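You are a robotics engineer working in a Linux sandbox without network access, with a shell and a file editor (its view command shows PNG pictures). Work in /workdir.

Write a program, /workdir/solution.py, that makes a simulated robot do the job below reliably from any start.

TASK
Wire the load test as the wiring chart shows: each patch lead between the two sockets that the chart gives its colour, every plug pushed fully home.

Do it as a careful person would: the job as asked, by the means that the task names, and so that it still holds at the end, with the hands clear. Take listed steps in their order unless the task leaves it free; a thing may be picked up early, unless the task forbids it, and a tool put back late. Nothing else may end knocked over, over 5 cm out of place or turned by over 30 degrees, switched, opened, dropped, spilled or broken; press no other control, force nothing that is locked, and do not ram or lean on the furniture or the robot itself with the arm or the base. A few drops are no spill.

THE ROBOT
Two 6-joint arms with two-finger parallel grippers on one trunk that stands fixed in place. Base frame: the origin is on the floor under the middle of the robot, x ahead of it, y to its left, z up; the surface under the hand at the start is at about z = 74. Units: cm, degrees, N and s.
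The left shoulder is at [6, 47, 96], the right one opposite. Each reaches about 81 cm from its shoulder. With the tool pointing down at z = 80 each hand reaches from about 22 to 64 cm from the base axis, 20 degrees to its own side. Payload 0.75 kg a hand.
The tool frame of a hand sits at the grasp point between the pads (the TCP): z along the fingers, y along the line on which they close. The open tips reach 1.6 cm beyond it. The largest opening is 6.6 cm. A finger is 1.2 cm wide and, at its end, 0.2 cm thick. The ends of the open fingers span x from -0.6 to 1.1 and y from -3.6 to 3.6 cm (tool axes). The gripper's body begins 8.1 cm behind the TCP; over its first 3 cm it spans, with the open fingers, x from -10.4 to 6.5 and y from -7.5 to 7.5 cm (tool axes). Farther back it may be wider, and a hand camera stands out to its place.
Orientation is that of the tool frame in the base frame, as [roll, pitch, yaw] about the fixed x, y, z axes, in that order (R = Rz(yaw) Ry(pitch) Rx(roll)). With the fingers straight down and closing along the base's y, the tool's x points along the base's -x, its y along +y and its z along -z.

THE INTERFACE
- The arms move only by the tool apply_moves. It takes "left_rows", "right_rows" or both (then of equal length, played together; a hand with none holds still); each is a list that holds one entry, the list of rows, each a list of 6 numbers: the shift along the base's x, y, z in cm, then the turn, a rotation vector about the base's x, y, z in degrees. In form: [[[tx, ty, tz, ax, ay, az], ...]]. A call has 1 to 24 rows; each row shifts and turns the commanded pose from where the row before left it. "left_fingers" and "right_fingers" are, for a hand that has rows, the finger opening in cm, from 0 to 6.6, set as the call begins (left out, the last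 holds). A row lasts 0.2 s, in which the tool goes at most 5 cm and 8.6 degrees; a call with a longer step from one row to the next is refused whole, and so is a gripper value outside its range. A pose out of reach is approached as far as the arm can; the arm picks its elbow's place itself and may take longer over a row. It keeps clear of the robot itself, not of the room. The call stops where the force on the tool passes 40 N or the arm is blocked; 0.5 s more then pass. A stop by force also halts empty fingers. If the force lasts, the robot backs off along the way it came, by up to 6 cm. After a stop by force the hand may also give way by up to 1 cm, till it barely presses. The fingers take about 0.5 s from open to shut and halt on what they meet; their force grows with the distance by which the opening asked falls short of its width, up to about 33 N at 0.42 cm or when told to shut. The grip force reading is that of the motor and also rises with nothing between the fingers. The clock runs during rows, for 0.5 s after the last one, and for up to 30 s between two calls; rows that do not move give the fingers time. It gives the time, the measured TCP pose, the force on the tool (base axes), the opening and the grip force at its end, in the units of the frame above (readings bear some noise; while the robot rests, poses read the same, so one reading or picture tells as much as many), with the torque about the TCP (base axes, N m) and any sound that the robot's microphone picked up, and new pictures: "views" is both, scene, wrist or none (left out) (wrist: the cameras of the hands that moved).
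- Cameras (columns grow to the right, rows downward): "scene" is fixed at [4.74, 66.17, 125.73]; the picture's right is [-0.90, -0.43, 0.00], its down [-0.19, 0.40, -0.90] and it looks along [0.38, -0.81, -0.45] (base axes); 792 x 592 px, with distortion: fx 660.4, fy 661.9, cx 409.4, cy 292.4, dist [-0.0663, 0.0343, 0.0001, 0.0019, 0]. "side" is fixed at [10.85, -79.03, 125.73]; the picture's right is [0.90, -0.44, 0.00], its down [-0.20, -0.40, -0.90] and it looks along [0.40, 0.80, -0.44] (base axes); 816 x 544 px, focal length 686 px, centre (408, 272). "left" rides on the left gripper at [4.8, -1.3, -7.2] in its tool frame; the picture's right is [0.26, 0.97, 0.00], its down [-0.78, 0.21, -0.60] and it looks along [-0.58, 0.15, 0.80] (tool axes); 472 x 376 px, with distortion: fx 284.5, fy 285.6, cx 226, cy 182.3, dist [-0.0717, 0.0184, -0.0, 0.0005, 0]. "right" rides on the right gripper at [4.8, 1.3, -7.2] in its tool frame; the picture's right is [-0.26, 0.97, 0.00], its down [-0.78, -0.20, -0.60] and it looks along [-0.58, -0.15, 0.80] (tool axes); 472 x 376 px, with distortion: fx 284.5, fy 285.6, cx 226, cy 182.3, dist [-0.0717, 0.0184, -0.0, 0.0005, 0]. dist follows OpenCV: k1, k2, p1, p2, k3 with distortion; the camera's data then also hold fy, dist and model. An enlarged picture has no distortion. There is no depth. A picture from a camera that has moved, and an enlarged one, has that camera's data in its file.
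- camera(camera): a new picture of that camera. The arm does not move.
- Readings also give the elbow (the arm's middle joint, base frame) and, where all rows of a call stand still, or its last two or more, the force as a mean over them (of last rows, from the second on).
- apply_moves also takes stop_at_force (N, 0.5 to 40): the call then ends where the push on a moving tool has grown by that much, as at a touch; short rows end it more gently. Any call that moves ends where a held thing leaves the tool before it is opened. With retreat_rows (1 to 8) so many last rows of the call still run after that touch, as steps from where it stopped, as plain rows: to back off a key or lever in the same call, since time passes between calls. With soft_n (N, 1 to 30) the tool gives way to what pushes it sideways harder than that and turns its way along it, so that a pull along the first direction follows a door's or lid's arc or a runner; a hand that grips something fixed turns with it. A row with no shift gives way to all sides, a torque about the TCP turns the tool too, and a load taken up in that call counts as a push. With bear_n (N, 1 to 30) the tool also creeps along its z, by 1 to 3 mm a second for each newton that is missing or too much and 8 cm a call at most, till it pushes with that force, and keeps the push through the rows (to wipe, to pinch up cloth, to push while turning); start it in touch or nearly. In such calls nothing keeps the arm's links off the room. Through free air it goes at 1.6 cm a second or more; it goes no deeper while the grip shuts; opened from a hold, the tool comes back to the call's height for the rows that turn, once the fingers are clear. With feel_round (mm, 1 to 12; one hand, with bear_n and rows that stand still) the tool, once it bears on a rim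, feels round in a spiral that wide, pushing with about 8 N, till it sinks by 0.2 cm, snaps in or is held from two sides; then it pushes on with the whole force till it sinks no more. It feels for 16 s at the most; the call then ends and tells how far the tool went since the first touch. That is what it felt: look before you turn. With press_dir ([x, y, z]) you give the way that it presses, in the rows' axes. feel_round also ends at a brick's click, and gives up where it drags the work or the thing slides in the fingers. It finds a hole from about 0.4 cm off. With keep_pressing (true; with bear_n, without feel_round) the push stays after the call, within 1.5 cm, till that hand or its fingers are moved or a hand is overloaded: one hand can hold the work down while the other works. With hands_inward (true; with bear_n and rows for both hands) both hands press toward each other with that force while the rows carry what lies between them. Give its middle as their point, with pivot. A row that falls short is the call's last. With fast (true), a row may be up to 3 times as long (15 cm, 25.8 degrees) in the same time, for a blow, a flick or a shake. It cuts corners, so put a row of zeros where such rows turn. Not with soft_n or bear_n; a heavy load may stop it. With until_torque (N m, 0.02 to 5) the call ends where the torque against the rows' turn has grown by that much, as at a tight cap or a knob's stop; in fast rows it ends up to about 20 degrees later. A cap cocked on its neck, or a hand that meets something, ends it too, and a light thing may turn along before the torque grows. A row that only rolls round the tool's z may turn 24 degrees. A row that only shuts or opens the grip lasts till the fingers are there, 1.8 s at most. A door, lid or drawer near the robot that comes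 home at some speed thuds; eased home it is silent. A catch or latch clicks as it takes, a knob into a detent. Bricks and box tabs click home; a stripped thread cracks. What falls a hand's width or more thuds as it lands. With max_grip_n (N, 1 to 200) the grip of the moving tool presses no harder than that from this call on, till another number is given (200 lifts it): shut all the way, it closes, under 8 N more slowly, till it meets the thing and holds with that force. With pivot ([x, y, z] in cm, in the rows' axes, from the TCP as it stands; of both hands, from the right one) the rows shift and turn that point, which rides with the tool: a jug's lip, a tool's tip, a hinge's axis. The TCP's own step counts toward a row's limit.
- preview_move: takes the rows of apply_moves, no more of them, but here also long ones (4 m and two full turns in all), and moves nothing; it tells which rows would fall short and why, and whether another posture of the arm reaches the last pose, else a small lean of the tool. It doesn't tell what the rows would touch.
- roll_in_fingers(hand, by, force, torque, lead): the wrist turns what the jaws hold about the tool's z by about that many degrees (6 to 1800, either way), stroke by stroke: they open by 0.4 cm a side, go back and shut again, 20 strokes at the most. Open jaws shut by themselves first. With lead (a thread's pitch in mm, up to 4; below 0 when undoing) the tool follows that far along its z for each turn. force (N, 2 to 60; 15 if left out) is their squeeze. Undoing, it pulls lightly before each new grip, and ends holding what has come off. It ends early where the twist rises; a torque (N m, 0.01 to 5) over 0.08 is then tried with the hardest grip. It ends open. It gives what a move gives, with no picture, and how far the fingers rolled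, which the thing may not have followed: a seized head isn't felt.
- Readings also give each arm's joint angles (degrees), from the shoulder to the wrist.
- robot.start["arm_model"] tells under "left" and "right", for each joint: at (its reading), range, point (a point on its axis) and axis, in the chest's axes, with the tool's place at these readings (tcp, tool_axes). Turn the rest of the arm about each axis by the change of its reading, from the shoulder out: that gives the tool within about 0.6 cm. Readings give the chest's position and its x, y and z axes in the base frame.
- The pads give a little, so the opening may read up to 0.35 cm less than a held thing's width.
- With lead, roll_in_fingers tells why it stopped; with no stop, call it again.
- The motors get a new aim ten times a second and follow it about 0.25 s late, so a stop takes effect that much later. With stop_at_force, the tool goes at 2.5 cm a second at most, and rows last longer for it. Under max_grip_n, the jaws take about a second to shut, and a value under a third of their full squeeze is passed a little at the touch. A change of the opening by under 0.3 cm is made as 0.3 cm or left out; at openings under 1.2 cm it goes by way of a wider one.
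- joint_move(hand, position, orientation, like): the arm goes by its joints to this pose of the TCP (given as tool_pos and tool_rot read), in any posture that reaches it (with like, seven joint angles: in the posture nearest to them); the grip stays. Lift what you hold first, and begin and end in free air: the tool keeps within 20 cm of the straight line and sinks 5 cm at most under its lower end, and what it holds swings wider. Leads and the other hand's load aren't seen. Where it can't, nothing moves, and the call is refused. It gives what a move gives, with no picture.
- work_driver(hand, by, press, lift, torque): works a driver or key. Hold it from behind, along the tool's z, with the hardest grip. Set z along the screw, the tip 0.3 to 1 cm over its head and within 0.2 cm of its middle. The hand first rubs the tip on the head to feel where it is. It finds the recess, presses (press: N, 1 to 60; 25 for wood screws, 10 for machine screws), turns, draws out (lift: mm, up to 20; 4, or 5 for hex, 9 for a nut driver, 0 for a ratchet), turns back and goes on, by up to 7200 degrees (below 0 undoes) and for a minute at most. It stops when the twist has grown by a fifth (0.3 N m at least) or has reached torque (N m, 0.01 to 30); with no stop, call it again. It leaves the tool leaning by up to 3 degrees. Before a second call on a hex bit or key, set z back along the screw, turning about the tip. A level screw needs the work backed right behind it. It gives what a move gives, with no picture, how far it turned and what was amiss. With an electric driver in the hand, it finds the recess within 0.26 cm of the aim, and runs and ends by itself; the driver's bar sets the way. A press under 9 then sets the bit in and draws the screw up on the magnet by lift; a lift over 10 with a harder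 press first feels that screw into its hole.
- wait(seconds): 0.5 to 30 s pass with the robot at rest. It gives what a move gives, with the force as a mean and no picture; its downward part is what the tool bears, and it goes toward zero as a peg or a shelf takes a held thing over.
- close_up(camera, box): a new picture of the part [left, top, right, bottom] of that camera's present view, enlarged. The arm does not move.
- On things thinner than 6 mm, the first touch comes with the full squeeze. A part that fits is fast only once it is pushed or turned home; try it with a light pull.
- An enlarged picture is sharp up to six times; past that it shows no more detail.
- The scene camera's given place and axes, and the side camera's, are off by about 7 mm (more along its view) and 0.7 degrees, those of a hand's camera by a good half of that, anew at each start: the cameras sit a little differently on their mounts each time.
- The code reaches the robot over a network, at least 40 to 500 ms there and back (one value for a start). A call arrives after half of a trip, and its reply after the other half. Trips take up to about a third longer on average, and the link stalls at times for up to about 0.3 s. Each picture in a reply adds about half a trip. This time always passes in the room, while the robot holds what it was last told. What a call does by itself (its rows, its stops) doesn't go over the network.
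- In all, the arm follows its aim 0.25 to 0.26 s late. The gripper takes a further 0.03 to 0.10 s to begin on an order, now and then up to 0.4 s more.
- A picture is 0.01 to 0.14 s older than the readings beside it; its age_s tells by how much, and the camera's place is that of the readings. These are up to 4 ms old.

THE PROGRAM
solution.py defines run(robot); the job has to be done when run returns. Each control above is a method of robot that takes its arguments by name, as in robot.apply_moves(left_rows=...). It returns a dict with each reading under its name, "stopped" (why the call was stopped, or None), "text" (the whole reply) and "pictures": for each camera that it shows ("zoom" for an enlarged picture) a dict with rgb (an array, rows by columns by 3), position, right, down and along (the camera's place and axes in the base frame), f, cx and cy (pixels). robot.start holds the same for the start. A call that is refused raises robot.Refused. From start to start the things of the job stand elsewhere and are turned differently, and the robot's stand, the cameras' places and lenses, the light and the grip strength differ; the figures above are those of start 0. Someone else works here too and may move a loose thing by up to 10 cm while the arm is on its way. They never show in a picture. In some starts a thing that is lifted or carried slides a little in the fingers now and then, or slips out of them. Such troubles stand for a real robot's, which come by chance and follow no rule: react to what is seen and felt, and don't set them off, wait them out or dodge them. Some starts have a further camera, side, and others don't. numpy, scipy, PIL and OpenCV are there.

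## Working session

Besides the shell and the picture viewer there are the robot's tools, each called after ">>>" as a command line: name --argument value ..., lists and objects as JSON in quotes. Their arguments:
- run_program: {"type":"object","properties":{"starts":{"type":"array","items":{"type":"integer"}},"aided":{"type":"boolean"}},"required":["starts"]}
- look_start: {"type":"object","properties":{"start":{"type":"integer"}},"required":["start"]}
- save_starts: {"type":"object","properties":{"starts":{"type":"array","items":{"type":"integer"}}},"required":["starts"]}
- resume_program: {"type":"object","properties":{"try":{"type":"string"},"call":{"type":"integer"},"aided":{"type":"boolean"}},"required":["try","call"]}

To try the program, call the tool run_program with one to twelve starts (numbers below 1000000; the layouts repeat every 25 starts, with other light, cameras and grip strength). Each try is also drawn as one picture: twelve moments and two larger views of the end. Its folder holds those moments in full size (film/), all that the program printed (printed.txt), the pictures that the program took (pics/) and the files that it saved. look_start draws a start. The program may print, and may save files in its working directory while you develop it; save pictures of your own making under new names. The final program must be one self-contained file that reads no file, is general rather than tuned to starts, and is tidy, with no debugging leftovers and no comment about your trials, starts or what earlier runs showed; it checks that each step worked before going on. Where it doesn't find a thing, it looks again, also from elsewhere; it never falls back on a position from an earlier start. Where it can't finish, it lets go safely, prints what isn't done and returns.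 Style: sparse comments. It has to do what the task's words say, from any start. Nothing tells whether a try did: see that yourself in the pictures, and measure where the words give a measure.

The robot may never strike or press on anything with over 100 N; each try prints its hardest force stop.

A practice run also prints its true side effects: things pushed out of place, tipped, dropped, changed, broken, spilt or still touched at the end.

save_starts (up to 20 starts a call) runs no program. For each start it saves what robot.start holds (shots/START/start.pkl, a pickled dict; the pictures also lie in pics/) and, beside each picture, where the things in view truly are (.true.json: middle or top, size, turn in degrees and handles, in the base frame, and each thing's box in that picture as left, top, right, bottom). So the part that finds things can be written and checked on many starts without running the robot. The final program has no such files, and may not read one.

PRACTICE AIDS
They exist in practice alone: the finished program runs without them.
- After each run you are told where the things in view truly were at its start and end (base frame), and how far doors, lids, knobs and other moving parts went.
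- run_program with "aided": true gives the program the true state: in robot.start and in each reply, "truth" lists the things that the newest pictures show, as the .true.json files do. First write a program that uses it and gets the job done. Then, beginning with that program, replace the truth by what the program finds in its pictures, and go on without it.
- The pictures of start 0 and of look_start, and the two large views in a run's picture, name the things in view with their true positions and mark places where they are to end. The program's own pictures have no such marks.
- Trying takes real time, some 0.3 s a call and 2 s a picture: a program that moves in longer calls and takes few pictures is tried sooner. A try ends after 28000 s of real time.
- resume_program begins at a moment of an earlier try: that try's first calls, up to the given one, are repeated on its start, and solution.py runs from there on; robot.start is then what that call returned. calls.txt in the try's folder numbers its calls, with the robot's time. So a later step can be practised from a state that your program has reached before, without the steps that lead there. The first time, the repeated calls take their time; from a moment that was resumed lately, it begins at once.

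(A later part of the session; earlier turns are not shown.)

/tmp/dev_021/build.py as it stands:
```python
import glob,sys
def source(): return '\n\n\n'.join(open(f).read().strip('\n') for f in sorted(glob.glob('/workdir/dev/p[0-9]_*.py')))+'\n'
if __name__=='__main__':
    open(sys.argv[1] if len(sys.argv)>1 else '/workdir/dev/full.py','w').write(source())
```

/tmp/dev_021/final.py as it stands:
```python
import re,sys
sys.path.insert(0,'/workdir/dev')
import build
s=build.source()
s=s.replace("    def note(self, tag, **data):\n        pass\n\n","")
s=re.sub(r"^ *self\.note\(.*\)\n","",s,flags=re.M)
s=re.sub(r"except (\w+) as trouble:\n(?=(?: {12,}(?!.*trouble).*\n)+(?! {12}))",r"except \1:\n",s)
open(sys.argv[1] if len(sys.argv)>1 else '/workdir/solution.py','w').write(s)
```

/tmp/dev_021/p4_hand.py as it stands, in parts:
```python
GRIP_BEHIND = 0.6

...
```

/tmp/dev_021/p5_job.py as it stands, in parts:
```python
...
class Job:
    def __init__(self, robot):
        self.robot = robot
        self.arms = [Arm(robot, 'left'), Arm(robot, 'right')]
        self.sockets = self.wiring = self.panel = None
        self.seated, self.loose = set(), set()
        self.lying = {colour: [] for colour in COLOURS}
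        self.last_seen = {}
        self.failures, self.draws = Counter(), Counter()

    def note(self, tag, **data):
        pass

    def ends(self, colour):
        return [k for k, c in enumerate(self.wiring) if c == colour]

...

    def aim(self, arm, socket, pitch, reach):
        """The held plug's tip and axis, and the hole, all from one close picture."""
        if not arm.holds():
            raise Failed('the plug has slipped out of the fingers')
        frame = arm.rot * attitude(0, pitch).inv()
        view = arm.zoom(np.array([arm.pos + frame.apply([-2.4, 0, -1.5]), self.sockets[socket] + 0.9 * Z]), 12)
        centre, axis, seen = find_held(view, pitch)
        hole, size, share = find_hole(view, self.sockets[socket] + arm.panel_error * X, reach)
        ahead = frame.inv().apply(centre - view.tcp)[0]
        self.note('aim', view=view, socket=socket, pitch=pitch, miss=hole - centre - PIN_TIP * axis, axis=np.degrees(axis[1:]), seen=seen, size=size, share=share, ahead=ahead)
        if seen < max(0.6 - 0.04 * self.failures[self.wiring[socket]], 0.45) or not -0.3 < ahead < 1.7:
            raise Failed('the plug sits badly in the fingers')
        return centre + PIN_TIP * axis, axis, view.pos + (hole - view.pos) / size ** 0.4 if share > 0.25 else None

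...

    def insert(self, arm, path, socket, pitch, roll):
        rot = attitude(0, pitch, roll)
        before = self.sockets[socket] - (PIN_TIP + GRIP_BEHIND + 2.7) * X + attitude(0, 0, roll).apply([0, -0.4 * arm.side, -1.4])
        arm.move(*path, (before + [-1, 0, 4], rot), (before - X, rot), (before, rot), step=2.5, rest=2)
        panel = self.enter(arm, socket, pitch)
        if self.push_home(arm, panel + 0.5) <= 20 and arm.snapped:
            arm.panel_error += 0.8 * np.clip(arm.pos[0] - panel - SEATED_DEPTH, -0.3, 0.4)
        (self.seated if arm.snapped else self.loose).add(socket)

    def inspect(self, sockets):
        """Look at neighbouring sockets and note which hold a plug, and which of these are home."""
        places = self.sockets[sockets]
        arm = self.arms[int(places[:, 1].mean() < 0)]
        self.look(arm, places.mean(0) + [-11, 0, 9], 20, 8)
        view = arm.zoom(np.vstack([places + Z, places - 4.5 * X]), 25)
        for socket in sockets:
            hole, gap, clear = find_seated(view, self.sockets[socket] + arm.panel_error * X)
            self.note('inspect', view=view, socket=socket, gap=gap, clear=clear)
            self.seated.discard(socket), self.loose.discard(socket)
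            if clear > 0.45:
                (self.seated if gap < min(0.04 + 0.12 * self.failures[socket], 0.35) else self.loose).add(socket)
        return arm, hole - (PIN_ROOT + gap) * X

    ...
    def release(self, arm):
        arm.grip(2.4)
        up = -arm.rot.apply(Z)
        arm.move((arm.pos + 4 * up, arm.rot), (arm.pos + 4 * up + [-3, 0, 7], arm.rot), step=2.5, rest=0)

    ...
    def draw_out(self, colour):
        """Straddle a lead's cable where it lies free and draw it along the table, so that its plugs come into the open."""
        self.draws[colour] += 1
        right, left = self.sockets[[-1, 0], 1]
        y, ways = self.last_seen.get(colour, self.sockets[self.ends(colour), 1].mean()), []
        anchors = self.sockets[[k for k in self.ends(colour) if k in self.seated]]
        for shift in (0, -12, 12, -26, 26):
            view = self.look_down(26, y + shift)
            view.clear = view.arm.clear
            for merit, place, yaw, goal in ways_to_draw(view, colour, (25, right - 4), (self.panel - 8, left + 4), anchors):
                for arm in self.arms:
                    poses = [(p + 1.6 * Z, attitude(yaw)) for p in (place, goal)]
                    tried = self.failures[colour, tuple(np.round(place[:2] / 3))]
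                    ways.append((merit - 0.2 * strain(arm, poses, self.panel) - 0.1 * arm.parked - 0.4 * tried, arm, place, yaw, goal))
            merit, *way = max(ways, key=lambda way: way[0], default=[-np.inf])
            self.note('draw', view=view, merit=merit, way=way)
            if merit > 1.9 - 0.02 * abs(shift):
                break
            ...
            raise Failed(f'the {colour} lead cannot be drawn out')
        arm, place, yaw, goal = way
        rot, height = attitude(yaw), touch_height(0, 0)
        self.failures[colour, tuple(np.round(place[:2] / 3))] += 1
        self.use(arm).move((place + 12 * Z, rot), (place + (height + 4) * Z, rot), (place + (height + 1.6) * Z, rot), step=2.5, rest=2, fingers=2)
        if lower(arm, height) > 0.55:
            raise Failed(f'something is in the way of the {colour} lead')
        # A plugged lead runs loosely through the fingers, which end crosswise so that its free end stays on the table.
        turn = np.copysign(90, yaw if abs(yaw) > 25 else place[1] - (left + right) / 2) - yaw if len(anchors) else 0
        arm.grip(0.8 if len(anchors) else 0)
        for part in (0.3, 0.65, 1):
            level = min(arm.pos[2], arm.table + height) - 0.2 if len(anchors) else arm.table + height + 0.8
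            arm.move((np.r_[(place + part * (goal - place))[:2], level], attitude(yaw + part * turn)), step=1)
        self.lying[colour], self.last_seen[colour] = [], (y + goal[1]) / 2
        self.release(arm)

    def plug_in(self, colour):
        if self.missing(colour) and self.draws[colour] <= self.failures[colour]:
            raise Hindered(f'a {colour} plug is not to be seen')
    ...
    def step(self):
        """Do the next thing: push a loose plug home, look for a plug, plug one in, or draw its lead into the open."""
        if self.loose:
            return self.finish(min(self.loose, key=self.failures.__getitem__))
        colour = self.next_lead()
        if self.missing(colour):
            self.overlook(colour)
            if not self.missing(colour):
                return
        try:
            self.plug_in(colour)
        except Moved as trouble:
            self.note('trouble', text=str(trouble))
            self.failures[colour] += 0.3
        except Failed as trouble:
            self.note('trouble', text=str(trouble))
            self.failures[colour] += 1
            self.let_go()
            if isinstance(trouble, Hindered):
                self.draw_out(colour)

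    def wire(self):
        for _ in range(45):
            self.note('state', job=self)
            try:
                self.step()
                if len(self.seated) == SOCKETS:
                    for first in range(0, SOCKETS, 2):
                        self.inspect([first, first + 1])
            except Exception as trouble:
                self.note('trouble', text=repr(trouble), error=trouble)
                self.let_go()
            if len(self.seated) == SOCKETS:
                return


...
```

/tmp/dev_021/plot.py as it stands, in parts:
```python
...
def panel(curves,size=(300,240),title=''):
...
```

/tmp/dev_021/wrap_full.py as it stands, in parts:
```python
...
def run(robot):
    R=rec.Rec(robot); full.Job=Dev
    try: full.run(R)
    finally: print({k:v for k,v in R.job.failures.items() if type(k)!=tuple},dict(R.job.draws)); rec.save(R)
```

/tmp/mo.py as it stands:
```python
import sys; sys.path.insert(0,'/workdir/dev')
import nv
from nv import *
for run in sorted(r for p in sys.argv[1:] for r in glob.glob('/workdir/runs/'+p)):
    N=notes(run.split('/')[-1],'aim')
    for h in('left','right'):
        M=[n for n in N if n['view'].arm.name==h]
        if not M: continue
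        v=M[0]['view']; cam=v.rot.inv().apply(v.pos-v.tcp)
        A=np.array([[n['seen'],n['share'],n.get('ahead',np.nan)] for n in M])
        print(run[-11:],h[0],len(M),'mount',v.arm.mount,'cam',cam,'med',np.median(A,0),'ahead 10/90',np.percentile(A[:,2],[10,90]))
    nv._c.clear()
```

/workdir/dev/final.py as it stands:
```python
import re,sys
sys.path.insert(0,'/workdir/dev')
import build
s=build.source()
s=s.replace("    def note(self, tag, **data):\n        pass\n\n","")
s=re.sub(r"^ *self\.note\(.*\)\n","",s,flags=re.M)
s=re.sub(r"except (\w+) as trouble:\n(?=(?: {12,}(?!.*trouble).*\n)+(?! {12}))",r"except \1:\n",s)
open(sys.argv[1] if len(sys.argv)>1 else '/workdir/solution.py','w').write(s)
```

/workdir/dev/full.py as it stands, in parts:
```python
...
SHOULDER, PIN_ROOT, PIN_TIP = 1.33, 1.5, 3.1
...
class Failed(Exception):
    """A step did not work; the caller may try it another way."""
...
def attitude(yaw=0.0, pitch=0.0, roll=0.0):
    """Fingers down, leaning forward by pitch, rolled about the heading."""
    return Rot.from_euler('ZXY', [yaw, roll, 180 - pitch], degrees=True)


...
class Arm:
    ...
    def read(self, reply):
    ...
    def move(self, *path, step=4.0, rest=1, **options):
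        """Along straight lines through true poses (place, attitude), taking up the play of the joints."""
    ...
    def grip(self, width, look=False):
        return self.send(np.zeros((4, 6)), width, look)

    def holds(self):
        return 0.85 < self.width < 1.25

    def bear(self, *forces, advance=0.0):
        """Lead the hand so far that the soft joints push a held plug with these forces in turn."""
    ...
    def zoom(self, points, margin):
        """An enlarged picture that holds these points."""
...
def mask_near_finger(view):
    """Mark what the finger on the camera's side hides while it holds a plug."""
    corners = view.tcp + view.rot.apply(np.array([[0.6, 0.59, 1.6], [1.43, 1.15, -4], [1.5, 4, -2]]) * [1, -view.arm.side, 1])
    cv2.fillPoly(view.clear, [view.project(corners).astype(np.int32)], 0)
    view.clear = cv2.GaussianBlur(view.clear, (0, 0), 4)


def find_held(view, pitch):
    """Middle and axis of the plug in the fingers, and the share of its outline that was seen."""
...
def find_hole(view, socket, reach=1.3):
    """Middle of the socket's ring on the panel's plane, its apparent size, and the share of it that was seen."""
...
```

```bash
cd /workdir; python3 - <<'E'
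p='/workdir/dev/p5_job.py'; s=open(p).read()
a=s.index("    def aim(self"); b=s.index("    def insert(self")
s=s[:a]+'''    def aim(self, arm, socket, pitch):
        """The held plug's tip and axis from a close picture, which also corrects the hole's place if it shows enough of it."""
        if not arm.holds():
            raise Failed('the plug has slipped out of the fingers')
        frame = arm.rot * attitude(0, pitch).inv()
        view = arm.zoom(np.array([arm.pos + frame.apply([-2.4, 0, -1.5]), self.sockets[socket] + 0.9 * Z]), 12)
        mask_near_finger(view)
        centre, axis, seen = find_held(view, pitch)
        guess, reach = (self.sockets[socket], 1.3) if self.hole is None else (self.hole, 0.5)
        hole, size, share = find_hole(view, np.r_[self.sockets[socket, 0] + arm.panel_error, guess[1:]], reach)
        ahead = frame.inv().apply(centre - view.tcp)[0]
        self.note('aim', view=view, socket=socket, pitch=pitch, miss=hole - centre - PIN_TIP * axis, axis=np.degrees(axis[1:]), seen=seen, size=size, share=share, ahead=ahead)
        if seen < max(0.6 - 0.04 * self.failures[self.wiring[socket]], 0.45) or not -0.3 < ahead < 1.7:
            raise Failed('the plug sits badly in the fingers')
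        if share > 0.3:
            self.hole = view.pos + (hole - view.pos) / size ** 0.4
        return centre + PIN_TIP * axis, axis

    def line_up(self, arm, socket, pitch, offset):
        """Bring the pin square in front of the hole; returns what is left between them."""
        for _ in range(7):
            tip, axis = self.aim(arm, socket, pitch)
            if self.hole is None:
                arm.move((arm.pos + [-0.3, -0.7 * arm.side, 0], arm.rot), rest=2)
                continue
            miss = self.hole + offset - tip
            if 0.6 < miss[0] < 1.6 and np.hypot(*miss[1:]) < 0.25 * miss[0] and axis[0] > np.cos(np.radians(2.5)):
                return miss
            turn = Rot.from_rotvec(np.cross(axis, X) * (axis[0] < np.cos(np.radians(1.2))))
            goal, rot = self.hole + offset - [0.9, 0, 0.07] + turn.apply(arm.pos - tip), turn * arm.rot
            arm.move((goal - 2 * X, rot), (goal, rot), step=1.0, rest=2)
            if np.linalg.norm(goal - arm.pos) > 2:
                raise Failed('the lead is caught')
        raise Failed('the pin cannot be lined up')

    def enter(self, arm, socket, pitch):
        """Put the pin into the hole under a light push; returns the hand's x where the pin is at the panel."""
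        self.hole = None
        # The push drifts inward and down, so the pin starts a little outward and high.
        for outward, up in ((0.06, 0.11), (0.14, 0.18), (0.04, 0.22), (0.16, 0.06), (0, 0)):
            miss = self.line_up(arm, socket, pitch, np.array([0, outward * arm.side, up]))
            touch, arm.snapped = arm.pos + miss, False
            for left in (miss / 2, np.zeros(3)):
                arm.move((touch - left - 0.35 * X * (1 - left[0] / miss[0]), arm.rot), step=0.25, rest=2)
            self.note('fed', arm=arm, left=touch - arm.pos, miss=miss)
            arm.bear(6 * X, advance=touch[0] - arm.pos[0] + 0.45)
            if 0.15 < arm.pos[0] - touch[0] < 0.7:
                arm.bear(10 * X)
            if 0.35 < arm.pos[0] - touch[0] < 0.6:
                arm.bear(12 * X - 3 * Z, 12 * X + 3 * Z, 12 * X)
            depth = arm.pos[0] - touch[0]
            if depth > 0.6:
                return touch[0]
            self.note('missed', depth=depth)
            if depth < 0.3:
                arm.panel_error += 0.6 * max(depth - 0.04, -0.4)
            arm.bear(0 * X)
            arm.move((arm.pos - X, arm.rot), (arm.pos - 2 * X, arm.rot), step=1.1, rest=2)
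        raise Failed('the pin does not find the hole')

    def push_home(self, arm, reached):
        """Push harder, at last with a wiggle against jamming, till the plug snaps in; returns the last push."""
        push, limit = 0, reached + 1.7
        for load, side in ((10, 0), (14, 0), (18, 0), (20, 5 * Z), (20, 4 * Y), (24, 8 * Z), (24, 6 * Y)):
            if arm.snapped or arm.reply['stopped'] or np.linalg.norm(arm.force) > 33 or arm.pos[0] > limit:
                break
            advance = max(arm.pos[0] - reached, 0)
            push, reached = load, reached + advance
            arm.bear(*(push * X + way * side for way in ((-1, 1, 0) if np.any(side) else [0])), advance=advance)
        if arm.snapped and not arm.reply['stopped']:
            arm.bear(min(push, 18) * X, advance=np.clip(arm.pos[0] - reached, 0, 0.6))
        self.note('pushed', load=push, heard=arm.snapped)
        arm.bear(0 * X)
        return push

'''+s[b:]
s=s.replace("""            for left in (miss / 2, np.zeros(3)):
                arm.move((touch - left - 0.35 * X * (1 - left[0] / miss[0]), arm.rot), step=0.25, rest=2)
""","""            for place in np.linspace(arm.pos, touch - 0.35 * X, 3)[1:]:
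                arm.move((place, arm.rot), step=0.25, rest=2)
""")
s=s.replace("self.sockets = self.wiring = self.panel = None","self.sockets = self.wiring = self.panel = self.hole = None")
s=s.replace("gap < min(0.04 + 0.12 * self.failures[socket], 0.35)","gap < min(0.12 * self.failures[socket], 0.35)")
s=s.replace("""        anchors = self.sockets[[k for k in self.ends(colour) if k in self.seated]]
""","""        plugged = [k for k in self.ends(colour) if k in self.seated]
""").replace("(self.panel - 8, left + 4), anchors)","(self.panel - 8, left + 4), self.sockets[plugged])").replace("len(anchors)","plugged").replace("arm.grip(0.8 if plugged","arm.grip(1 if plugged")
s=s.replace("""(y + goal[1]) / 2
        self.release(arm)
""","""(y + goal[1]) / 2
        self.release(arm)
        if plugged:
            self.inspect(plugged)
""")
s=s.replace("range(45)","range(70)")
open(p,'w').write(s)
E
sed -i 's/^GRIP_BEHIND = 0.6/GRIP_BEHIND = 0.45/' dev/p4_hand.py; python3 dev/build.py; python3 dev/sm.py '021_start9' '021_start12' '021_start0' | cut -c1-150
```

```text
== 021_start0 clean 4
56 yel(1.0 32,20,33) s1 l 25,0,0,0 a a miss0.34 a a P18+
86 yel(0.7 50,18,30) s4 l 25,0,0,-20 way1.5/0.0 !!something is in way of yellow D2.5(34,14>31,25)
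127 red(0.9 37,10,-27) s0 l 25,0,0,0 a a miss0.01 a a a P20+
177 bla(0.8 48,-8,-11) s3 r 25,0,0,20 a a P20-
198 I3:0.44,0.74 P18+
211 bla(0.8 46,-11,-43) s5 r 25,0,0,0 a a miss0.20 a a a miss0.13 a a P18+
246 blu(0.9 43,-28,1) s6 r 25,0,0,0 a a miss-0.07 a a a P18+
274 blu(0.8 43,-31,-58) s9 r 25,0,0,0 way0.3/0.0S !!other leads lie too near blue D2.6(35,-14>30,-4)
285 blu(0.9 31,-17,-96) s9 r 25,0,0,0 way0.5/0.0 a a P20+ I1:0.08,0.91
316 I1:0.08,0.91 P24-
== 021_start12 clean 7
55 yel(0.9 39,19,2) s1 l 25,0,0,0 a a56 !!plug sits badly in fingers
70 red(0.9 38,11,3) s0 l 25,0,0,0 way2.2/0.0 !!other leads lie too near red D2.4(33,6>25,-2)
82 yel(0.9 41,18,1) s1 l 25,0,0,0 a a miss-0.11 a a P20+
109 yel(0.9 46,10,-22) s4 l 25,0,0,-15 a a miss0.07 a a54 !!plug sits badly in fingers
209 blu(0.9 44,-20,3) s6 r 25,0,0,0 way3.8/1.0 !!other leads lie too near blue D-inf(43,-27>41,-23) D2.1(34,-23>30,-16)
240 bla(0.7 37,-9,93) s3 r 25,0,0,20 a a miss0.19 a a a P18+
273 bla(0.7 46,-18,-2) s5 r 25,0,0,0 a a miss0.13 a a a P20+
== 021_start9 clean 10
54 yel(0.9 41,18,-35) s4 l 20,0,0,-20 a a miss0.14 a a a miss0.10 a a a miss0.01 a a a miss0.13 !!pin does not find hole
123 red(0.8 40,-10,-102) s2 l 25,0,12,0 !!something is in way of red D1.6(40,-1>36,6) D2.3(37,8>29,16)
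163 yel(0.9 38,16,-15) s1 l 25,0,0,0 !!yellow is not where it was
164 yel(0.9 39,17,-14) s1 l 25,0,0,0 way0.7/1.5S !!other leads lie too near yellow D2.8(28,20>25,10)
196 blu(0.8 42,-17,39) s6 r 20,0,0,0 way0.8/2.5S !!other leads lie too near blue D2.4(34,-26>29,-24)
226 !!a black is not to be seen D2.7(25,-15>25,-26)
244 !!a black is not to be seen D2.7(31,-17>26,-8)
305 yel(0.7 36,13,28) s1 l 25,0,0,0 way0.9/-3.5S a>2.6 !!plug sits badly in fingers
322 yel(0.6 45,15,-30) s1 l 25,0,0,0 !!yellow is not where it was D2.9(36,22>25,19)
```

>>> run_program --starts '[13,14,15,16,17,18]' --aided true

```text
start 13: the program ran to its end; ended at 670 s after 286 calls; force stops 0; side effects: none; picture: runs/022_start13/film.png
truly, at the start (base frame, cm): yellow patch lead middle [32.7, 20.8, 74.3]; yellow patch plug middle [42.5, 26.1, 74.6], turned -74.0 degrees; yellow patch plug middle [43.8, 21.5, 74.6], turned -74.0 degrees; red patch lead middle [34.8, 8.6, 74.3]; red patch plug middle [44.8, 13.4, 74.6], turned -77.0 degrees; red patch plug middle [45.9, 8.7, 74.6], turned -77.0 degrees; green patch lead middle [31.7, 1.4, 74.3]; green patch plug middle [42.7, -0.7, 74.6], turned -113.0 degrees; green patch plug middle [40.8, -5.1, 74.6], turned -113.0 degrees; black patch lead middle [35.1, -9.2, 74.3]; black patch plug middle [46.3, -9.3, 74.6], turned -103.0 degrees; black patch plug middle [45.2, -14.0, 74.6], turned -103.0 degrees; blue patch lead middle [33.2, -19.3, 74.3]; blue patch plug middle [44.3, -17.5, 74.6], turned -93.0 degrees; blue patch plug middle [44.0, -22.2, 74.6], turned -93.0 degrees; mains adapter box middle [39.1, -37.5, 76.0], turned -6.0 degrees
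truly, at the end (base frame, cm): yellow patch lead middle [41.2, 7.7, 76.7]; yellow patch plug middle [50.9, 16.8, 78.0], turned -90.0 degrees; yellow patch plug middle [50.9, -1.4, 78.0], turned -90.0 degrees; red patch lead middle [40.5, 15.6, 76.1]; red patch plug middle [50.9, 21.2, 78.0], turned -90.0 degrees; red patch plug middle [50.9, 9.7, 78.0], turned -90.0 degrees; green patch lead middle [40.2, -18.0, 76.2]; green patch plug middle [51.0, -14.6, 78.0], turned -90.0 degrees; green patch plug middle [51.0, -21.0, 78.0], turned -90.0 degrees; black patch lead middle [40.4, -0.2, 76.2]; black patch plug middle [50.9, 5.3, 78.0], turned -90.0 degrees; black patch plug middle [50.9, -5.8, 78.0], turned -90.0 degrees; blue patch lead middle [40.8, -17.8, 76.2]; blue patch plug middle [51.0, -10.2, 78.0], turned -90.0 degrees; blue patch plug middle [50.9, -25.4, 78.0], turned -90.0 degrees; long thumb nut middle [34.0, 50.6, 79.6], turned -90.0 degrees
truly, parts that move: shipping carton left bottom flap turns from 90 (shut) to 0 (open) degrees: 0 at the start, 0 to 0 on the way, 0 at the end
All leads are wired as the chart shows.
{3: 1, 'green': 1, 'red': 1} {'green': 1, 'red': 1}

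start 14: the program ran to its end; ended at 702 s after 295 calls; force stops 0; side effects: none; picture: runs/022_start14/film.png
truly, at the start (base frame, cm): yellow patch lead middle [25.1, 19.8, 74.3]; yellow patch plug middle [36.3, 18.9, 74.6], turned -107.0 degrees; yellow patch plug middle [34.8, 14.3, 74.6], turned -107.0 degrees; red patch lead middle [33.0, 6.9, 74.3]; red patch plug middle [42.4, 12.5, 74.6], turned -75.0 degrees; red patch plug middle [44.3, 8.0, 74.6], turned -72.0 degrees; green patch lead middle [31.4, 2.4, 74.4]; green patch plug middle [42.5, 2.2, 74.6], turned -104.0 degrees; green patch plug middle [41.5, -2.6, 74.6], turned -106.0 degrees; black patch lead middle [34.6, -13.6, 74.3]; black patch plug middle [44.7, -8.6, 74.6], turned -77.0 degrees; black patch plug middle [45.8, -13.3, 74.6], turned -77.0 degrees; blue patch lead middle [33.9, -24.6, 74.3]; blue patch plug middle [43.9, -19.5, 74.6], turned -76.0 degrees; blue patch plug middle [45.1, -24.2, 74.6], turned -76.0 degrees; burnt power module middle [34.1, 39.0, 74.9], turned -84.0 degrees
truly, at the end (base frame, cm): yellow patch lead middle [41.3, 7.8, 76.1]; yellow patch plug middle [50.9, 16.8, 78.0], turned -90.0 degrees; yellow patch plug middle [50.9, -1.4, 78.0], turned -91.0 degrees; red patch lead middle [40.5, 15.4, 76.1]; red patch plug middle [50.9, 21.2, 78.0], turned -90.0 degrees; red patch plug middle [51.0, 9.7, 78.0], turned -90.0 degrees; green patch lead middle [40.3, -17.9, 76.2]; green patch plug middle [50.9, -14.6, 78.0], turned -90.0 degrees; green patch plug middle [50.9, -21.0, 78.0], turned -90.0 degrees; black patch lead middle [40.5, -0.2, 76.2]; black patch plug middle [50.9, 5.3, 78.0], turned -90.0 degrees; black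 patch plug middle [50.9, -5.8, 78.0], turned -90.0 degrees; blue patch lead middle [40.7, -17.8, 76.5]; blue patch plug middle [50.9, -10.2, 78.0], turned -90.0 degrees; blue patch plug middle [50.9, -25.4, 78.0], turned -90.0 degrees; long thumb nut middle [34.1, 50.6, 79.6], turned -90.0 degrees
truly, parts that move: shipping carton left bottom flap turns from 90 (shut) to 0 (open) degrees: 0 at the start, 0 to 0 on the way, 0 at the end
All leads are wired as the chart shows.
{'red': 1, 3: 1, 'blue': 2} {'red': 1, 'blue': 2}

start 15: the program ran to its end; ended at 846 s after 302 calls; force stops 0; side effects: none; picture: runs/022_start15/film.png
truly, at the start (base frame, cm): yellow patch lead middle [30.5, 16.8, 74.3]; yellow patch plug middle [39.8, 23.0, 74.6], turned -68.0 degrees; yellow patch plug middle [41.5, 18.6, 74.6], turned -69.0 degrees; red patch lead middle [35.5, 10.3, 74.3]; red patch plug middle [46.0, 14.2, 74.6], turned -82.0 degrees; red patch plug middle [46.7, 9.5, 74.6], turned -82.0 degrees; green patch lead middle [31.9, -2.3, 74.3]; green patch plug middle [42.3, 1.9, 74.6], turned -81.0 degrees; green patch plug middle [43.1, -2.9, 74.6], turned -81.0 degrees; black patch lead middle [31.7, -11.0, 74.3]; black patch plug middle [42.8, -9.1, 74.6], turned -93.0 degrees; black patch plug middle [42.5, -13.9, 74.6], turned -93.0 degrees; blue patch lead middle [32.5, -28.4, 74.3]; blue patch plug middle [43.2, -24.9, 74.6], turned -84.0 degrees; blue patch plug middle [43.6, -29.7, 74.6], turned -84.0 degrees; burnt power module middle [34.1, 39.0, 74.9], turned -84.0 degrees
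truly, at the end (base frame, cm): yellow patch lead middle [41.2, 7.6, 76.5]; yellow patch plug middle [50.9, 16.8, 78.0], turned -90.0 degrees; yellow patch plug middle [50.9, -1.4, 78.0], turned -90.0 degrees; red patch lead middle [40.6, 15.6, 76.1]; red patch plug middle [50.9, 21.2, 78.0], turned -90.0 degrees; red patch plug middle [50.9, 9.7, 78.0], turned -90.0 degrees; green patch lead middle [40.2, -17.9, 76.2]; green patch plug middle [50.9, -14.6, 78.0], turned -90.0 degrees; green patch plug middle [50.9, -21.0, 78.0], turned -90.0 degrees; black patch lead middle [40.4, -0.1, 76.3]; black patch plug middle [50.9, 5.3, 78.0], turned -90.0 degrees; black patch plug middle [50.9, -5.8, 78.0], turned -90.0 degrees; blue patch lead middle [40.7, -17.9, 76.6]; blue patch plug middle [50.9, -10.2, 78.0], turned -90.0 degrees; blue patch plug middle [50.9, -25.4, 78.0], turned -90.0 degrees; module cooler middle [34.1, 55.0, 78.8], turned -90.0 degrees
truly, parts that move: shipping carton left bottom flap turns from 90 (shut) to 0 (open) degrees: 0 at the start, 0 to 0 on the way, 0 at the end
All leads are wired as the chart shows.
{'red': 1, 3: 1, 'blue': 1} {'red': 1, 'blue': 1}

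start 16: the program ran to its end; ended at 683 s after 269 calls; force stops 0; side effects: none; picture: runs/022_start16/film.png
truly, at the start (base frame, cm): yellow patch lead middle [32.0, 17.7, 74.3]; yellow patch plug middle [42.1, 22.4, 74.6], turned -77.0 degrees; yellow patch plug middle [43.2, 17.8, 74.6], turned -77.0 degrees; red patch lead middle [34.7, 2.9, 74.3]; red patch plug middle [43.9, 9.2, 74.6], turned -68.0 degrees; red patch plug middle [45.7, 4.7, 74.6], turned -68.0 degrees; green patch lead middle [30.3, -1.8, 74.5]; green patch plug middle [41.1, 1.0, 74.6], turned -88.0 degrees; green patch plug middle [41.4, -3.8, 74.6], turned -90.0 degrees; black patch lead middle [37.7, -4.3, 74.3]; black patch plug middle [48.7, -2.3, 74.6], turned -92.0 degrees; black patch plug middle [48.5, -7.1, 74.6], turned -92.0 degrees; blue patch lead middle [36.4, -28.2, 74.3]; blue patch plug middle [46.8, -24.1, 74.6], turned -81.0 degrees; blue patch plug middle [47.6, -28.8, 74.6], turned -81.0 degrees; mains adapter box middle [39.1, -37.5, 76.0], turned -6.0 degrees
truly, at the end (base frame, cm): yellow patch lead middle [41.3, 7.9, 76.5]; yellow patch plug middle [50.9, 16.8, 78.0], turned -90.0 degrees; yellow patch plug middle [50.9, -1.4, 78.0], turned -90.0 degrees; red patch lead middle [40.5, 15.2, 76.1]; red patch plug middle [50.9, 21.2, 78.0], turned -90.0 degrees; red patch plug middle [50.9, 9.7, 78.0], turned -90.0 degrees; green patch lead middle [40.2, -18.0, 76.3]; green patch plug middle [50.9, -14.6, 78.0], turned -90.0 degrees; green patch plug middle [50.9, -21.0, 78.0], turned -90.0 degrees; black patch lead middle [40.4, -0.3, 76.2]; black patch plug middle [50.9, 5.3, 78.0], turned -90.0 degrees; black patch plug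 middle [50.9, -5.8, 78.0], turned -90.0 degrees; blue patch lead middle [40.8, -17.9, 76.1]; blue patch plug middle [50.9, -10.2, 78.0], turned -90.0 degrees; blue patch plug middle [50.9, -25.4, 78.0], turned -90.0 degrees; long thumb nut middle [34.1, 50.6, 79.6], turned -90.0 degrees
truly, parts that move: shipping carton left bottom flap turns from 90 (shut) to 0 (open) degrees: 0 at the start, 0 to 0 on the way, 0 at the end
All leads are wired as the chart shows.
{4: 1} {}

start 17: the program ran to its end; ended at 702 s after 279 calls; force stops 0; side effects: none; picture: runs/022_start17/film.png
truly, at the start (base frame, cm): yellow patch lead middle [35.2, 17.5, 74.3]; yellow patch plug middle [45.0, 22.8, 74.6], turned -74.0 degrees; yellow patch plug middle [46.3, 18.2, 74.6], turned -74.0 degrees; red patch lead middle [33.2, 9.9, 74.3]; red patch plug middle [43.6, 13.9, 74.6], turned -81.0 degrees; red patch plug middle [44.3, 9.1, 74.6], turned -81.0 degrees; green patch lead middle [27.1, -2.0, 74.3]; green patch plug middle [37.7, 1.7, 74.6], turned -83.0 degrees; green patch plug middle [38.3, -3.0, 74.6], turned -83.0 degrees; black patch lead middle [37.2, -14.3, 74.3]; black patch plug middle [45.9, -7.8, 74.6], turned -65.0 degrees; black patch plug middle [48.5, -11.9, 74.6], turned -70.0 degrees; blue patch lead middle [30.6, -22.5, 74.3]; blue patch plug middle [42.0, -24.4, 74.6], turned -113.0 degrees; blue patch plug middle [39.6, -28.9, 74.6], turned -112.0 degrees; mains adapter box middle [39.1, -37.5, 76.0], turned -6.0 degrees
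truly, at the end (base frame, cm): yellow patch lead middle [41.2, 7.7, 76.5]; yellow patch plug middle [50.9, 16.8, 78.0], turned -90.0 degrees; yellow patch plug middle [50.9, -1.4, 78.0], turned -90.0 degrees; red patch lead middle [40.6, 15.7, 76.1]; red patch plug middle [50.9, 21.2, 78.0], turned -90.0 degrees; red patch plug middle [50.9, 9.7, 78.0], turned -90.0 degrees; green patch lead middle [44.6, -13.4, 77.1]; green patch plug middle [50.9, -14.6, 78.0], turned -90.0 degrees; green patch plug middle [50.9, -21.0, 78.0], turned -90.0 degrees; black patch lead middle [40.4, -0.1, 76.2]; black patch plug middle [50.9, 5.3, 78.0], turned -89.0 degrees; black patch plug middle [50.9, -5.8, 78.0], turned -90.0 degrees; blue patch lead middle [40.8, -17.8, 76.2]; blue patch plug middle [50.9, -10.2, 78.0], turned -90.0 degrees; blue patch plug middle [50.9, -25.4, 78.0], turned -90.0 degrees; mains adapter box middle [39.1, -37.5, 76.0], turned -6.0 degrees
truly, parts that move: shipping carton left bottom flap turns from 90 (shut) to 0 (open) degrees: 0 at the start, 0 to 0 on the way, 0 at the end
All leads are wired as the chart shows.
{'red': 1, 'blue': 1} {'red': 1, 'blue': 1}

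start 18: the program ran to its end; ended at 778 s after 323 calls; force stops 0; side effects: none; picture: runs/022_start18/film.png
truly, at the start (base frame, cm): yellow patch lead middle [25.9, 23.0, 74.3]; yellow patch plug middle [37.1, 22.9, 74.6], turned -103.0 degrees; yellow patch plug middle [36.1, 18.7, 74.6], turned -100.0 degrees; red patch lead middle [32.1, 14.8, 74.3]; red patch plug middle [42.8, 18.0, 74.6], turned -84.0 degrees; red patch plug middle [43.2, 13.2, 74.6], turned -86.0 degrees; green patch lead middle [35.4, 1.2, 74.3]; green patch plug middle [44.9, 7.2, 74.6], turned -70.0 degrees; green patch plug middle [46.5, 2.7, 74.6], turned -70.0 degrees; black patch lead middle [27.0, -10.0, 74.4]; black patch plug middle [37.1, -5.0, 74.6], turned -74.0 degrees; black patch plug middle [38.2, -9.8, 74.6], turned -79.0 degrees; blue patch lead middle [33.8, -14.0, 74.3]; blue patch plug middle [45.0, -15.9, 74.6], turned -112.0 degrees; blue patch plug middle [42.9, -20.3, 74.6], turned -111.0 degrees; mains adapter box middle [39.1, -32.5, 76.0], turned -6.0 degrees
truly, at the end (base frame, cm): yellow patch lead middle [41.2, 12.8, 76.9]; yellow patch plug middle [50.9, 21.8, 78.0], turned -90.0 degrees; yellow patch plug middle [50.9, 3.6, 78.0], turned -90.0 degrees; red patch lead middle [40.5, 20.5, 76.2]; red patch plug middle [50.9, 26.2, 78.0], turned -90.0 degrees; red patch plug middle [50.9, 14.7, 78.0], turned -90.0 degrees; green patch lead middle [40.3, -12.3, 76.1]; green patch plug middle [50.9, -9.6, 78.0], turned -90.0 degrees; green patch plug middle [50.9, -16.0, 78.0], turned -90.0 degrees; black patch lead middle [40.5, 3.7, 76.2]; black patch plug middle [50.9, 10.3, 78.0], turned -89.0 degrees; black patch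 plug middle [50.9, -0.8, 78.0], turned -90.0 degrees; blue patch lead middle [40.8, -12.7, 76.2]; blue patch plug middle [50.9, -5.2, 78.0], turned -90.0 degrees; blue patch plug middle [51.0, -20.4, 78.0], turned -90.0 degrees; long thumb nut middle [34.1, 55.6, 79.6], turned -90.0 degrees
truly, parts that move: shipping carton left bottom flap turns from 90 (shut) to 0 (open) degrees: 0 at the start, 0 to 0 on the way, 0 at the end
All leads are wired as the chart shows.
{5: 1, 'blue': 1, 'green': 1, 'yellow': 1} {'blue': 1, 'green': 1}
```

```bash
cd /workdir; python3 dev/sm.py '022*' | cut -c1-200; python3 /tmp/ent.py '022*'; python3 /tmp/mo.py '022*' | cut -c1-20,48-
```

```text
== 022_start13 clean 9
14 bla(0.9 46,-9,-14) s3 r 25,0,0,20 a a P20-
35 I3:0.47,0.76 P18+
116 gre(0.9 40,-5,-23) s8 r 25,0,0,0 way1.7/-3.5 !!other leads lie too near green D2.7(31,-1>25,-10)
193 red(0.8 47,15,14) s0 l 25,0,0,0 way2.1/-3.5 !!other leads lie too near red D2.3(34,7>31,17)
== 022_start14 clean 9
107 red(0.9 41,12,19) s0 l 25,0,0,0 way1.0/3.0S !!other leads lie too near red D2.7(28,8>25,18)
161 bla(0.9 44,-9,13) s3 r 25,0,0,20 a a P20-
182 I3:0.42,0.77 P18+
216 blu(0.9 44,-24,14) s9 r 20,0,0,0 way0.5/0.0S !!other leads lie too near blue D2.8(28,-24>25,-13)
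249 blu(0.7 42,-15,38) s6 r 20,0,0,0 way1.1/-4.0S !!other leads lie too near blue D2.4(34,-24>28,-22)
== 022_start15 clean 8
86 yel(0.9 39,19,69) s1 l 25,0,0,0 a a miss-0.03 a a a P20+
139 red(0.9 48,15,13) s0 l 25,0,0,0 way1.6/-2.5S !!other leads lie too near red D2.5(33,8>31,19)
176 bla(0.9 42,-9,-3) s3 r 25,0,0,20 a a P20-
197 I3:0.42,0.75 P18+
254 blu(0.9 43,-29,-54) s9 r 25,0,0,0 way0.3/0.0S !!other leads lie too near blue D2.5(34,-14>31,-4)
== 022_start16 clean 9
199 yel(0.9 43,17,13) s4 l 25,0,0,-20 a a P20-
220 I4:0.51,0.90 P18+
== 022_start17 clean 10
133 red(0.9 46,16,21) s0 l 25,0,0,0 way1.1/0.0S !!other leads lie too near red D2.5(33,8>30,18)
211 blu(1.0 41,-24,-23) s6 r 25,0,0,0 way0.4/0.0S !!other leads lie too near blue D2.6(28,-19>25,-8)
== 022_start18 clean 9
50 bla(1.0 39,-9,-69) s5 r 25,0,0,15 a a P20-
75 I5:0.46,0.78 P18+
86 blu(1.0 43,-20,-21) s9 r 25,0,0,0 way0.3/0.0S !!other leads lie too near blue D2.8(28,-11>25,-0)
96 gre(0.9 46,2,20) s8 r 25,5,0,0 !!something is in way of green D2.6(31,2>25,11)
136 yel(0.9 36,19,-17) s4 l 25,0,0,-5 way0.9/-3.5 a50>3.4 !!plug sits badly in fingers
61 0.9836065573770492
['0:6/6', '1:6/7', '2:6/6', '3:6/6', '4:6/6', '5:6/6', '6:6/6', '7:6/6', '8:6/6', '9:6/6']
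aim true [-0.   -0.01  0.06] [0.11 0.07 0.06] left [0.35 0.01 0.  ] [0.05 0.05 0.05] tip-vs-tcp [-0.  0. -0.] [0.01 0.01 0.01]
022_start13 l 8 moun 4.38 -1.36 -7.82] med [0.84 0.83 0.73] ahead 10/90 [0.62 0.98]
022_start13 r 12 mou[ 4.51  1.25 -7.01] med [0.9  0.91 0.74] ahead 10/90 [0.49 1.07]
022_start14 l 10 mou[ 4.23 -1.06 -7.16] med [0.85 0.84 0.36] ahead 10/90 [0.17 0.62]
022_start14 r 12 mou[ 5.02  1.53 -7.83] med [0.96 0.87 0.73] ahead 10/90 [0.56 0.94]
022_start15 l 11 mou[ 4.36 -1.45 -7.58] med [0.98 0.78 0.48] ahead 10/90 [0.17 0.73]
022_start15 r 12 mou[ 4.09  1.28 -6.69] med [0.88 0.82 0.72] ahead 10/90 [0.3  1.08]
022_start16 l 11 mou[ 4.24 -1.47 -6.71] med [0.85 0.62 0.58] ahead 10/90 [0.37 0.95]
022_start16 r 10 mou[ 4.62  1.44 -7.78] med [0.86 0.9  0.47] ahead 10/90 [0.41 0.63]
022_start17 l 9 moun 4.84 -1.75 -7.24] med [0.86 0.43 0.53] ahead 10/90 [0.45 0.63]
022_start17 r 14 mou[ 4.41  1.23 -7.59] med [0.88 0.85 0.97] ahead 10/90 [0.23 1.42]
022_start18 l 16 mou[ 4.51 -1.12 -7.2 ] med [0.88 0.82 0.83] ahead 10/90 [0.42 0.9 ]
022_start18 r 11 mou[ 4.24  1.38 -6.39] med [0.81 0.78 1.07] ahead 10/90 [0.66 1.37]
```

View /workdir/runs/022_start17/film.png

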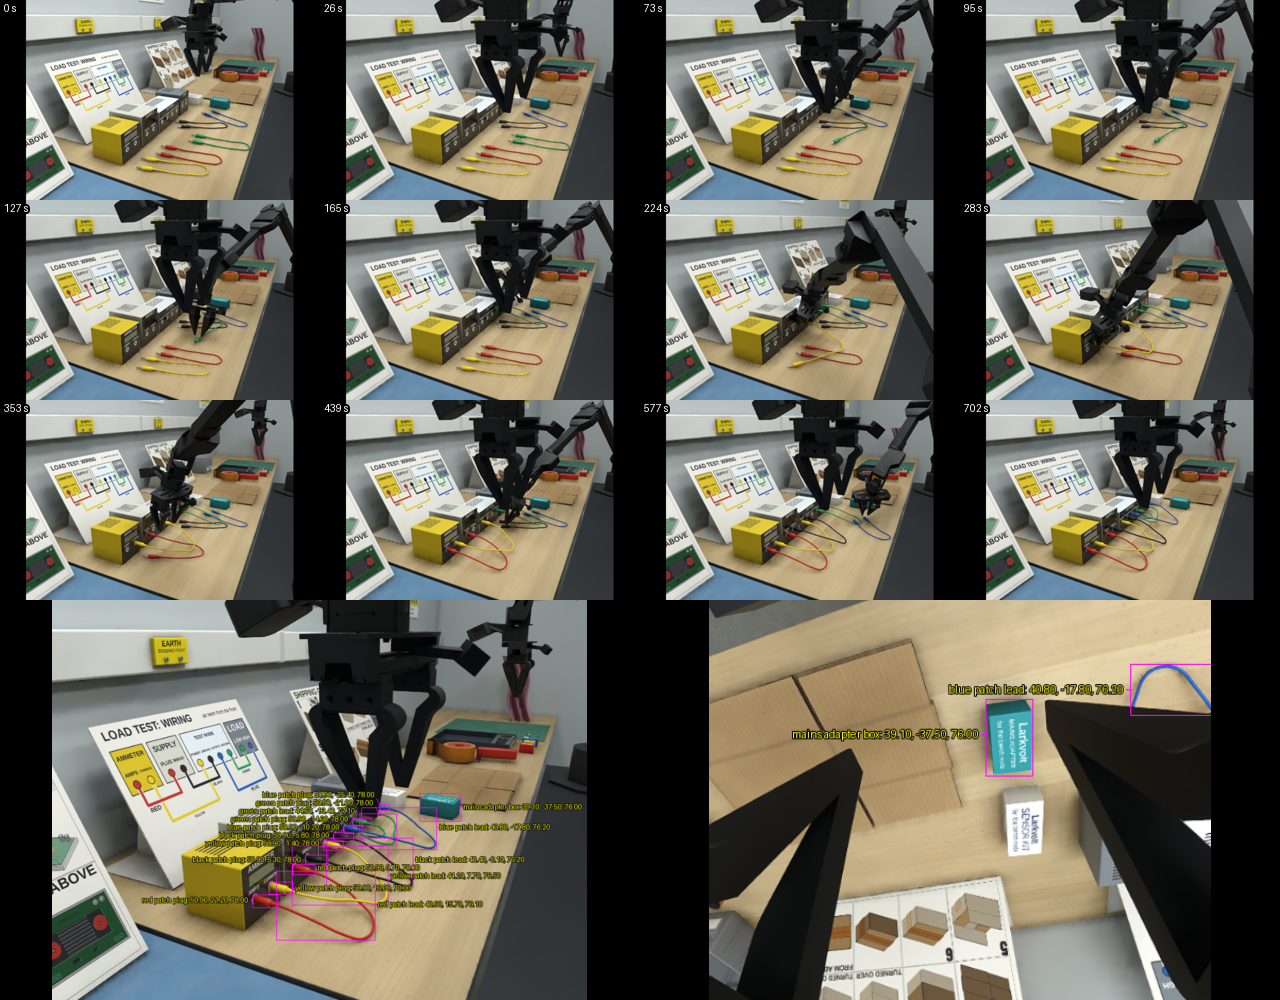

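```bash
cd /workdir; python3 - <<'E'
p='/workdir/dev/p5_job.py'; s=open(p).read()
s=s.replace("""        except Moved as trouble:
            self.note('trouble', text=str(trouble))
            self.failures[colour] += 0.3
        except Failed as trouble:
            self.note('trouble', text=str(trouble))
            self.failures[colour] += 1
""","""        except Failed as trouble:
            self.note('trouble', text=str(trouble))
            print('Trying again:', trouble)
            self.failures[colour] += 0.3 if isinstance(trouble, Moved) else 1
""")
s=s.replace("""                self.note('trouble', text=repr(trouble), error=trouble)
""","""                self.note('trouble', text=repr(trouble), error=trouble)
                print('Trying again:', trouble)
""")
open(p,'w').write(s)
p='/workdir/dev/final.py'; s=open(p).read()
s=''.join(l for l in s.splitlines(True) if 'except' not in l); open(p,'w').write(s)
p='/workdir/dev/wrap_full.py'; s=open(p).read()
s=s.replace("full.Job=Dev\n","full.Job=Dev; full.print=lambda *a: None if a[0].startswith('Trying') else print(*a)\n"); open(p,'w').write(s)
E
python3 dev/build.py; python3 dev/final.py; python3 -c "import ast;ast.parse(open('solution.py').read())"; grep -c "" solution.py; grep -n "note" solution.py; cat dev/wrap_full.py
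```

```text
1217
1051:        """Look at neighbouring sockets and note which hold a plug, and which of these are home."""
import sys; sys.path.insert(0,'/workdir/dev')
import full,rec
class Dev(full.Job):
    note=rec.note
    def __init__(s,robot): super().__init__(robot); robot.job=s
def run(robot):
    R=rec.Rec(robot); full.Job=Dev; full.print=lambda *a: None if a[0].startswith('Trying') else print(*a)
    try: full.run(R)
    finally: print({k:v for k,v in R.job.failures.items() if type(k)!=tuple},dict(R.job.draws)); rec.save(R)
```

>>> run_program --starts '[119]'

```text
start 119: the program ran to its end; ended at 959 s after 385 calls; force stops 1, the hardest at 40 N; side effects: none; picture: runs/023_start119/film.png
truly, at the start (base frame, cm): yellow patch lead middle [30.6, 7.7, 74.6]; yellow patch plug middle [38.7, 15.1, 74.6], turned -62.0 degrees; yellow patch plug middle [41.7, 10.7, 74.6], turned -67.0 degrees; red patch lead middle [32.9, 6.2, 74.4]; red patch plug middle [44.2, 5.8, 74.6], turned -107.0 degrees; red patch plug middle [42.7, 1.2, 74.6], turned -104.0 degrees; green patch lead middle [34.3, -16.1, 74.3]; green patch plug middle [43.1, -11.9, 74.6], turned -57.0 degrees; green patch plug middle [45.7, -15.9, 74.6], turned -57.0 degrees; black patch lead middle [28.6, -20.7, 74.3]; black patch plug middle [39.8, -20.5, 74.6], turned -102.0 degrees; black patch plug middle [38.8, -25.2, 74.6], turned -102.0 degrees; blue patch lead middle [30.0, -35.8, 74.3]; blue patch plug middle [41.0, -33.9, 74.6], turned -93.0 degrees; blue patch plug middle [40.8, -38.7, 74.6], turned -93.0 degrees; mains adapter box middle [39.1, -47.5, 76.0], turned -6.0 degrees
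truly, at the end (base frame, cm): yellow patch lead middle [47.7, -3.2, 76.3]; yellow patch plug middle [50.9, 6.8, 78.0], turned 90.0 degrees; yellow patch plug middle [50.9, -11.4, 78.0], turned -89.0 degrees; red patch lead middle [40.7, 5.7, 76.0]; red patch plug middle [50.9, 11.2, 78.0], turned -90.0 degrees; red patch plug middle [50.9, -0.3, 78.0], turned -91.0 degrees; green patch lead middle [41.8, -23.8, 76.3]; green patch plug middle [50.9, -24.6, 78.0], turned -89.0 degrees; green patch plug middle [50.9, -31.0, 78.0], turned -91.0 degrees; black patch lead middle [40.5, -10.2, 76.2]; black patch plug middle [51.0, -4.7, 78.0], turned -90.0 degrees; black patch plug middle [50.9, -15.8, 78.0], turned -90.0 degrees; blue patch lead middle [40.7, -26.9, 77.0]; blue patch plug middle [50.9, -20.2, 78.0], turned -90.0 degrees; blue patch plug middle [50.9, -35.4, 78.0], turned -91.0 degrees; long thumb nut middle [34.1, 40.6, 79.6], turned -90.0 degrees
Trying again: the yellow plug is not where it was
Trying again: something is in the way of the yellow plug
Trying again: the plug sits badly in the fingers
Trying again: the plug sits badly in the fingers
Trying again: a black plug is not to be seen
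Trying again: the plug sits badly in the fingers
All leads are wired as the chart shows.
```

```bash
cd /workdir; cp solution.py /tmp/solution_023.py; cp dev/wrap_full.py solution.py; df -h /workdir | tail -1; du -sh runs
```

```text
/dev/vda        252G  5.8G   76G   8% /
4.1G	runs
```

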